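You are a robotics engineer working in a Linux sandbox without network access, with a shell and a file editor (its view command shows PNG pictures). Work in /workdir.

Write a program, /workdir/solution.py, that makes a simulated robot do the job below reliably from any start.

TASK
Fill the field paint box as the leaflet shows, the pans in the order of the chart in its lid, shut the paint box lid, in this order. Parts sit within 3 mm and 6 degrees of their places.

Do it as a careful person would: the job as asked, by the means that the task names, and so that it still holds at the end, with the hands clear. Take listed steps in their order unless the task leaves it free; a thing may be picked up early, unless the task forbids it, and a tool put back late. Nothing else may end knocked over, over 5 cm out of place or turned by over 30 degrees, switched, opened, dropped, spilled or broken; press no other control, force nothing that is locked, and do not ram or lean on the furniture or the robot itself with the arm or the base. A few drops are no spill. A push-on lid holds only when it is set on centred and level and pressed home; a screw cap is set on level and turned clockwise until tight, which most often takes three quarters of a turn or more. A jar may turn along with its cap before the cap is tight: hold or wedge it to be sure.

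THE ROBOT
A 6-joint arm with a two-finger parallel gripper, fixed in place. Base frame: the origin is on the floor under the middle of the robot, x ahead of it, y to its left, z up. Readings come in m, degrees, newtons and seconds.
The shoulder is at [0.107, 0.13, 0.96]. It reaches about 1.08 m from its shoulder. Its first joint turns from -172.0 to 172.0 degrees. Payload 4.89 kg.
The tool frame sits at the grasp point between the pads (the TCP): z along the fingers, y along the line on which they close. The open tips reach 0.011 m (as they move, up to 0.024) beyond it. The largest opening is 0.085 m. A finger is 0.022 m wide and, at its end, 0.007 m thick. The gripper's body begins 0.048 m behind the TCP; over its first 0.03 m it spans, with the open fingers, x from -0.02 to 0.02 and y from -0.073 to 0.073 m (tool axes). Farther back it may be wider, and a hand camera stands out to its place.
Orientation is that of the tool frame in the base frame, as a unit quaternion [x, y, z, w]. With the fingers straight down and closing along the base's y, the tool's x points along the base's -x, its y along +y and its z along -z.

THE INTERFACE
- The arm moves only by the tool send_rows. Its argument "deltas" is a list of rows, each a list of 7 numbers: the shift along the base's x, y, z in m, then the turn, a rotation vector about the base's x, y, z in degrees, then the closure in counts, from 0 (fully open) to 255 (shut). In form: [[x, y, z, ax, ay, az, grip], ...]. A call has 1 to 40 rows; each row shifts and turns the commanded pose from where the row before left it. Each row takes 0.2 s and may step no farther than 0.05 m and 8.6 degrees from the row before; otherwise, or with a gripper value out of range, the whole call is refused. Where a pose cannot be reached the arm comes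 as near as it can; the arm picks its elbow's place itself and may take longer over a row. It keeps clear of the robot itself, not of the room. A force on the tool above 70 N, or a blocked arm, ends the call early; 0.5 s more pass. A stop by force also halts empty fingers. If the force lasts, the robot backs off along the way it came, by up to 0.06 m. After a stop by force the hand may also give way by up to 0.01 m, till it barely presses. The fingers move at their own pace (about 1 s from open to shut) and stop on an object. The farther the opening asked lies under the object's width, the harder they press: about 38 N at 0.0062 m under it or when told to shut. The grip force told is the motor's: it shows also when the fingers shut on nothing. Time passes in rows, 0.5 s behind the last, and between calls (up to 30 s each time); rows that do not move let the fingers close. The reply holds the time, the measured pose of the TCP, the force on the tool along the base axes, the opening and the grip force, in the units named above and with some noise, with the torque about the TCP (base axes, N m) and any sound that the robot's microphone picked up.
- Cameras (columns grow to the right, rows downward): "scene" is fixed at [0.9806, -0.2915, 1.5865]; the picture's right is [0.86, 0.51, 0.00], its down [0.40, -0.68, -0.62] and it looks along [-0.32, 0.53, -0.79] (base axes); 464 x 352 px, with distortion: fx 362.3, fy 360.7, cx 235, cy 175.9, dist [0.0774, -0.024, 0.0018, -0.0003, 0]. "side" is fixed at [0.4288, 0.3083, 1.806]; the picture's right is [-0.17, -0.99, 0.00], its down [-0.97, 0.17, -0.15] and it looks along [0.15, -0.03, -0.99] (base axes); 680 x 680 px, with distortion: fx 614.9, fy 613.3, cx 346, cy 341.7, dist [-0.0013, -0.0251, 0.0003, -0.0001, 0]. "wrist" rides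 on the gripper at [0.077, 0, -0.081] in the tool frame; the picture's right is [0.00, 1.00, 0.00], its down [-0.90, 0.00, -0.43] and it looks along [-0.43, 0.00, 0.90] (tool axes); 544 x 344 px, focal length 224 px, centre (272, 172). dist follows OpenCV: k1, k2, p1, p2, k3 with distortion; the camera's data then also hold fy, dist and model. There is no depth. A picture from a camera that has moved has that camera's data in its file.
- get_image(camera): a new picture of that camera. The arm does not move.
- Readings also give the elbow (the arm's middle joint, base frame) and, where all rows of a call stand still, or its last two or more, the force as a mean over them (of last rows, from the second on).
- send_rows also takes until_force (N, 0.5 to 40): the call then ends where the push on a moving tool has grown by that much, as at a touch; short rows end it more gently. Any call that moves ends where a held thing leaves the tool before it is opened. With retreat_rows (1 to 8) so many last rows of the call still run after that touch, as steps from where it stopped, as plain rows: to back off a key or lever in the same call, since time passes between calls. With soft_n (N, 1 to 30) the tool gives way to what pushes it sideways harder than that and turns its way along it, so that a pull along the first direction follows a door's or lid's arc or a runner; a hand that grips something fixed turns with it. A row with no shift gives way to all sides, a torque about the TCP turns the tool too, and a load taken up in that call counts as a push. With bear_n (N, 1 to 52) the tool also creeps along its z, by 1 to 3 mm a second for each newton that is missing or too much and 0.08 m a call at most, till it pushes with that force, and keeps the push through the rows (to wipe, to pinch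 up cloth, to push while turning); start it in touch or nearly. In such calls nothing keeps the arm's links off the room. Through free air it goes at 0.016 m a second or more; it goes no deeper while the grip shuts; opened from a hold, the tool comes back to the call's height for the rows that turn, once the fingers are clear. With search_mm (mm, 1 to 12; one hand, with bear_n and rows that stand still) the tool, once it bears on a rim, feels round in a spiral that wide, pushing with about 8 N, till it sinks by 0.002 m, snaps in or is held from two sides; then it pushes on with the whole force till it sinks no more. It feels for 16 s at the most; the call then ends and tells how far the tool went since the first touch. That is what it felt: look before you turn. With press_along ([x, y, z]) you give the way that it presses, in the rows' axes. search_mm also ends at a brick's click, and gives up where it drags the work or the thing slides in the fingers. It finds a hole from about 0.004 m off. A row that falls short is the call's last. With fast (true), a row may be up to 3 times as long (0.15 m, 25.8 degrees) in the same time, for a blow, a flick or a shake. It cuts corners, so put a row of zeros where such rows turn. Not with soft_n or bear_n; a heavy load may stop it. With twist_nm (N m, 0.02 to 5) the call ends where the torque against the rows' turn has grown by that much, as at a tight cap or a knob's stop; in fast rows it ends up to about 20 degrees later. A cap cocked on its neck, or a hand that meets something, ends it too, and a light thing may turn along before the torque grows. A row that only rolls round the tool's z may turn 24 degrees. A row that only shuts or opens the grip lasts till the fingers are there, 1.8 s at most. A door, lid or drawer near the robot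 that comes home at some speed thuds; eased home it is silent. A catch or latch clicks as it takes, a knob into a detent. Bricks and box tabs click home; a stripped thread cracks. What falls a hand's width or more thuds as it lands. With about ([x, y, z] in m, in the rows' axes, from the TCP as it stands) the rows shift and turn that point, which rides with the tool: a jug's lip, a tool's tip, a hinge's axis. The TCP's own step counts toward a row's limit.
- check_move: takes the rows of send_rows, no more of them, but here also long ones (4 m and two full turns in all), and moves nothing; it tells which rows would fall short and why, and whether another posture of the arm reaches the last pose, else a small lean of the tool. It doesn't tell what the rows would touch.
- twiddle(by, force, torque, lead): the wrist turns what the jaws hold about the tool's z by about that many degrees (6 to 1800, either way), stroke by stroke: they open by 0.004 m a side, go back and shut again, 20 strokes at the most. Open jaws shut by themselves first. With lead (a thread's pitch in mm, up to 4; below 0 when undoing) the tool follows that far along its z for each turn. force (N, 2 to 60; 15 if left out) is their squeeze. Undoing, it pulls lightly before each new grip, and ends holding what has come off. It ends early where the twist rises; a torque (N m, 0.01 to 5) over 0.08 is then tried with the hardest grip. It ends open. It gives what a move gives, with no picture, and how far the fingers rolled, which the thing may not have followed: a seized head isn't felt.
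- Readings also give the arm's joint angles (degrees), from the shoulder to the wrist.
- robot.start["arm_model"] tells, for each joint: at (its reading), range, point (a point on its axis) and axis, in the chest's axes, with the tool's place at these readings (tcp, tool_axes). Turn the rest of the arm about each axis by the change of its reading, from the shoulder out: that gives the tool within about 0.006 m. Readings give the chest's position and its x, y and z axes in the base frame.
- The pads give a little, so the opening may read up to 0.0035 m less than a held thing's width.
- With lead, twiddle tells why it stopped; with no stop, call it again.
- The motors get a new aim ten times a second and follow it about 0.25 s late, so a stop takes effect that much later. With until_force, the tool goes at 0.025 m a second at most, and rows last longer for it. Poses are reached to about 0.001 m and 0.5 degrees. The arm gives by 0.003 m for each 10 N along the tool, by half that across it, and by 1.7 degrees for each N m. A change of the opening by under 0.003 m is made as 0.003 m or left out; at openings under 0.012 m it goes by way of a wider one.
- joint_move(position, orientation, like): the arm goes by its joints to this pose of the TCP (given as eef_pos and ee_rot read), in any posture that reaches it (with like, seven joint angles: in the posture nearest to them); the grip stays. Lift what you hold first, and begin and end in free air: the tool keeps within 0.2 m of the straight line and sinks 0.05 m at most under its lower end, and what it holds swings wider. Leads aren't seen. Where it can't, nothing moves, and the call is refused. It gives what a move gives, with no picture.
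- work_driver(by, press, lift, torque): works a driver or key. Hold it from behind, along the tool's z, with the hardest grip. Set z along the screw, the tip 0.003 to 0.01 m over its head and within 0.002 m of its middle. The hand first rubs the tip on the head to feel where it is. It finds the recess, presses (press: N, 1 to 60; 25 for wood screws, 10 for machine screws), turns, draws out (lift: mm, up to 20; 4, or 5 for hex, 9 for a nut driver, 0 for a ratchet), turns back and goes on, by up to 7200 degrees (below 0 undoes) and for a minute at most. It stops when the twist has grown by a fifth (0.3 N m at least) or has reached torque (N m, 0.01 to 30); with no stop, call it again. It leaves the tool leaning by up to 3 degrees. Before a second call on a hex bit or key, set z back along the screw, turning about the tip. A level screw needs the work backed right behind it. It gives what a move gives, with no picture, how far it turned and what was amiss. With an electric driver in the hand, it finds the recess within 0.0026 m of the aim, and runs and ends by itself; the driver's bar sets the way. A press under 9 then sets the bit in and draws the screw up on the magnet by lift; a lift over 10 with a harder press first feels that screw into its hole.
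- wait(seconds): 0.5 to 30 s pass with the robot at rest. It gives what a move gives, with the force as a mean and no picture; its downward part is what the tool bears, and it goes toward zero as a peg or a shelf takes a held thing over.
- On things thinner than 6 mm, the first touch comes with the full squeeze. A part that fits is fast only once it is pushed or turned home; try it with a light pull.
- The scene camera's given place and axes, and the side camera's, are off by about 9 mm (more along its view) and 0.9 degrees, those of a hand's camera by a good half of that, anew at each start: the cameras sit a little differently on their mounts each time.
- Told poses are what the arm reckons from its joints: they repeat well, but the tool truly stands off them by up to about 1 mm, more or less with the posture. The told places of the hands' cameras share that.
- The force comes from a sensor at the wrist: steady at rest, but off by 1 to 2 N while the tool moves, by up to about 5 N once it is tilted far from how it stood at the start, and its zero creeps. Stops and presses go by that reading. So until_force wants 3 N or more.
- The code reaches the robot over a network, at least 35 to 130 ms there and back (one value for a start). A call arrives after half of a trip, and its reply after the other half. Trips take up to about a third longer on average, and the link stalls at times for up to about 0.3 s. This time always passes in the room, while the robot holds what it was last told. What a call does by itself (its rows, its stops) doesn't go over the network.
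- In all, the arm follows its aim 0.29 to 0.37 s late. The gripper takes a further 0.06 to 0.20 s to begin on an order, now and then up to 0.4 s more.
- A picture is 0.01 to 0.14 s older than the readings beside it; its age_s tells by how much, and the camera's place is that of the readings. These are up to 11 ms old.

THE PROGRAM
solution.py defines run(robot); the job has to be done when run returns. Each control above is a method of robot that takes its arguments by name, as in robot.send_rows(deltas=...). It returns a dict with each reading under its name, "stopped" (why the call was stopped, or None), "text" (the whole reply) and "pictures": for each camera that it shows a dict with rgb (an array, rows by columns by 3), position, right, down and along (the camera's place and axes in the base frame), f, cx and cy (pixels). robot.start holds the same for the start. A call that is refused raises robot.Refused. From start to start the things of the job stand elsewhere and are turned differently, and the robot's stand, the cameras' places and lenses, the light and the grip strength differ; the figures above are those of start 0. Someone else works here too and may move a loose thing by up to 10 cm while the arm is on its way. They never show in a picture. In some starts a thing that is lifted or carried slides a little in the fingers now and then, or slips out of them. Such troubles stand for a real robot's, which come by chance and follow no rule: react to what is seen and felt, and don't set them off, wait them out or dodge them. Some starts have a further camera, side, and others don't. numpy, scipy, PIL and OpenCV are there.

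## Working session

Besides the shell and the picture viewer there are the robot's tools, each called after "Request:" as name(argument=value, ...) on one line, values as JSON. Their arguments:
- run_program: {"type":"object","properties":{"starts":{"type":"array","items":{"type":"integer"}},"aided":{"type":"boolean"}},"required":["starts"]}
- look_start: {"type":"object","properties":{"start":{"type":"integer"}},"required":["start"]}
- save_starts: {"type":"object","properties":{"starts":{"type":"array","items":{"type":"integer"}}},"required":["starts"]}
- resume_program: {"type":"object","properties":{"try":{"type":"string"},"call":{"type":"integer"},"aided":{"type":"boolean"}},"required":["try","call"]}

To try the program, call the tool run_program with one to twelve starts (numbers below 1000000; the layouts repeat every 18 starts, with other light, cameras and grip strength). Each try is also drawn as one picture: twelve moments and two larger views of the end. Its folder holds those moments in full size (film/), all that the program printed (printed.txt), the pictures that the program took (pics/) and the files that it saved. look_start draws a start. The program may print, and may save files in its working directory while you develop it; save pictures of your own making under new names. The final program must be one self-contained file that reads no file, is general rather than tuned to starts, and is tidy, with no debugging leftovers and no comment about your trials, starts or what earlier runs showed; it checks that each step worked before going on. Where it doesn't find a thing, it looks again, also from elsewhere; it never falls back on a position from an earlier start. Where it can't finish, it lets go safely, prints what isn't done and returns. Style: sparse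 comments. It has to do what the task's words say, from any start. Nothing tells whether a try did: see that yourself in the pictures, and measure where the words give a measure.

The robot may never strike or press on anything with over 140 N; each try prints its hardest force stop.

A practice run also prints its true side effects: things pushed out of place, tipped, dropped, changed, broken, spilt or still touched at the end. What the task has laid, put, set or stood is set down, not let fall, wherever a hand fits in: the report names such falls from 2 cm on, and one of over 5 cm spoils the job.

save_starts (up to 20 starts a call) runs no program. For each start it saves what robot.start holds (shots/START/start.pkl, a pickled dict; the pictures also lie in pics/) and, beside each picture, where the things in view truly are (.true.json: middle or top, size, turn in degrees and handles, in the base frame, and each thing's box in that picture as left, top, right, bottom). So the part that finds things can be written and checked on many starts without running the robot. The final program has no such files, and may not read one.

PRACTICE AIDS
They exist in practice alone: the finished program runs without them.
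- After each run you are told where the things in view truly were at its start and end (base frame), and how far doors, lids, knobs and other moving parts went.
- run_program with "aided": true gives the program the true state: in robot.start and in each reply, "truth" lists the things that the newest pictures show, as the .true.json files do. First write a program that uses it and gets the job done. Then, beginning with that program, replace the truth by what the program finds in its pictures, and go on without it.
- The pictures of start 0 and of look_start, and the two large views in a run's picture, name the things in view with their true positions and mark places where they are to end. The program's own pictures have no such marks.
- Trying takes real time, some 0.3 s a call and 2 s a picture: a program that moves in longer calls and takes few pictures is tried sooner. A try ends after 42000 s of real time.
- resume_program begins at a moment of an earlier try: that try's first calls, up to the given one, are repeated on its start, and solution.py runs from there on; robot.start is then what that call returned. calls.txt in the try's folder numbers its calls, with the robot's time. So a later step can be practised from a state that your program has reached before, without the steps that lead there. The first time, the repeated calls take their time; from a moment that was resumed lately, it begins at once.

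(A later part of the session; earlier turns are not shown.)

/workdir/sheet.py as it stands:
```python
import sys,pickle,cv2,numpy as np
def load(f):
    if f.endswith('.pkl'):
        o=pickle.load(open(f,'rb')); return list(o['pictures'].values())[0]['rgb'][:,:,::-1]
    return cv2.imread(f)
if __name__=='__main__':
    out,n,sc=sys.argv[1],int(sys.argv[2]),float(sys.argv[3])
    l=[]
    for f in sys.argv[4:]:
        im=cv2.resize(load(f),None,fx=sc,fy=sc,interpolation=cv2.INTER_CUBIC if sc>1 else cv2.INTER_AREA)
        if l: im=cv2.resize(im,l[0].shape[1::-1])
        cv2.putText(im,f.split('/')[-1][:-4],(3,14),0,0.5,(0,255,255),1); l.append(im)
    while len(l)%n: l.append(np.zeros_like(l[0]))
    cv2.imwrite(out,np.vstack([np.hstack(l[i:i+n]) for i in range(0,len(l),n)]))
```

View /workdir/v/a.png

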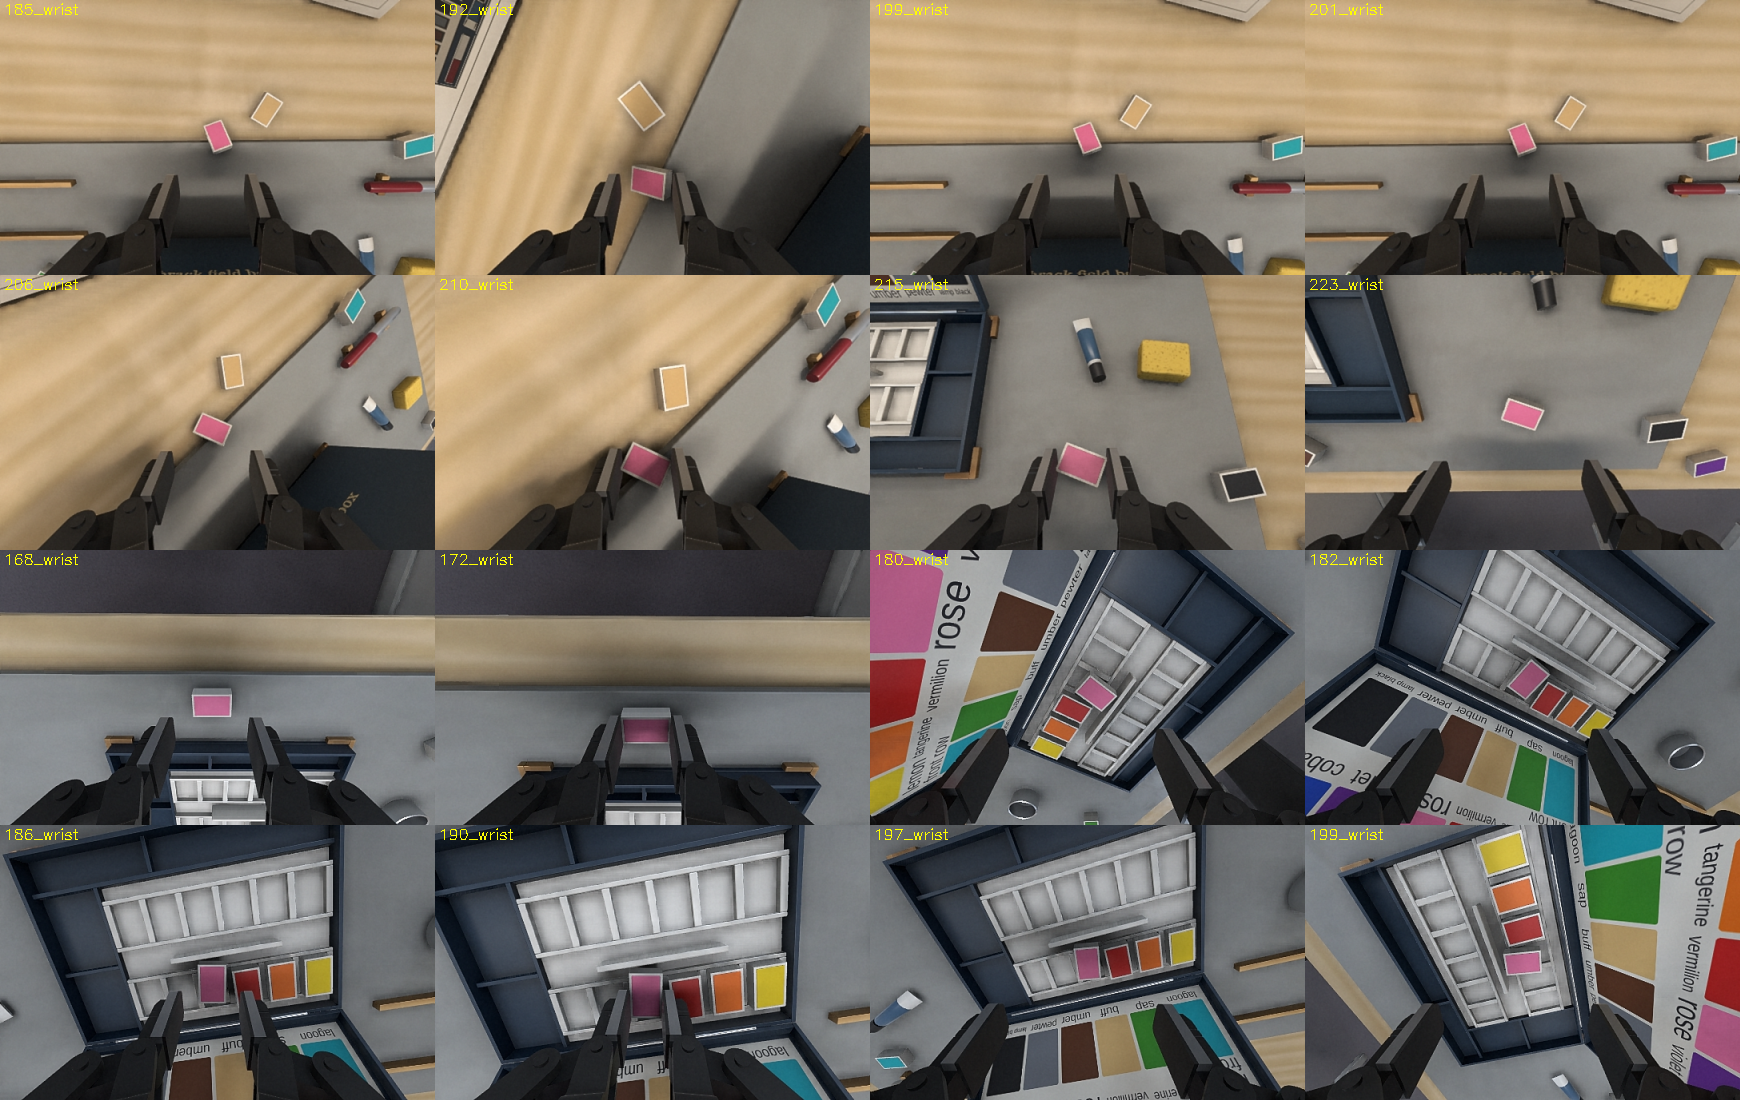

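```bash
cd /workdir && f(){ ls runs/037_start$1/pics/*_wrist.png | awk -F'[/_]' -v a=$2 '$5>=a' | head -$3; }; python sheet.py v/b.png 6 0.58 $(f 1052 249 3) $(f 1065 530 3) $(f 1073 115 3) $(f 1073 500 3) $(f 1076 288 3) $(f 1076 524 3) $(f 1067 190 6)
```

```text
(no output)
```

View /workdir/v/b.png

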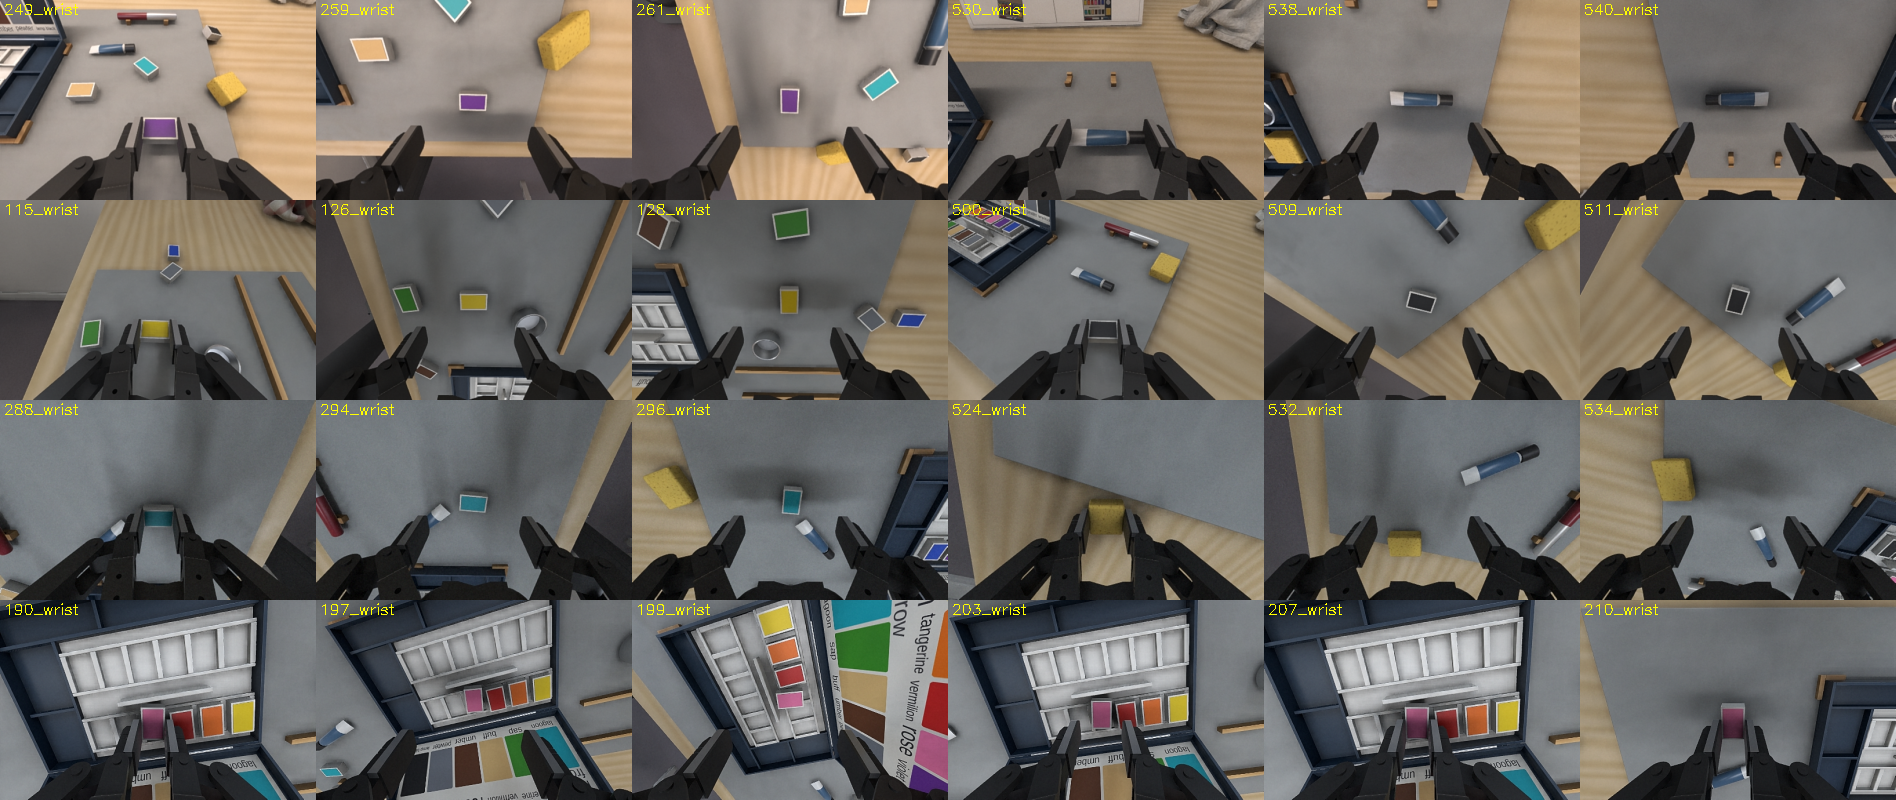

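```bash
cd /workdir && cmp solution.py runs/037_start1079/solution.py && echo "identical to the tried file"; grep -nE "\blog\(|open\(|pickle|truth|imwrite|imread|TODO" solution.py | grep -vE "np\.log\(|lid_is_open\(" ; grep -nE "^(import|from) " solution.py; grep -c "#" solution.py; python -c "import solution; print(callable(solution.run))"
```

```text
identical to the tried file
6:import collections
7:import contextlib
8:import copy
9:import heapq
10:import itertools
12:import cv2
13:import numpy as np
14:from numpy.linalg import inv, norm
15:from scipy import ndimage
16:from scipy.optimize import least_squares
17:from scipy.spatial.transform import Rotation
16
True
```

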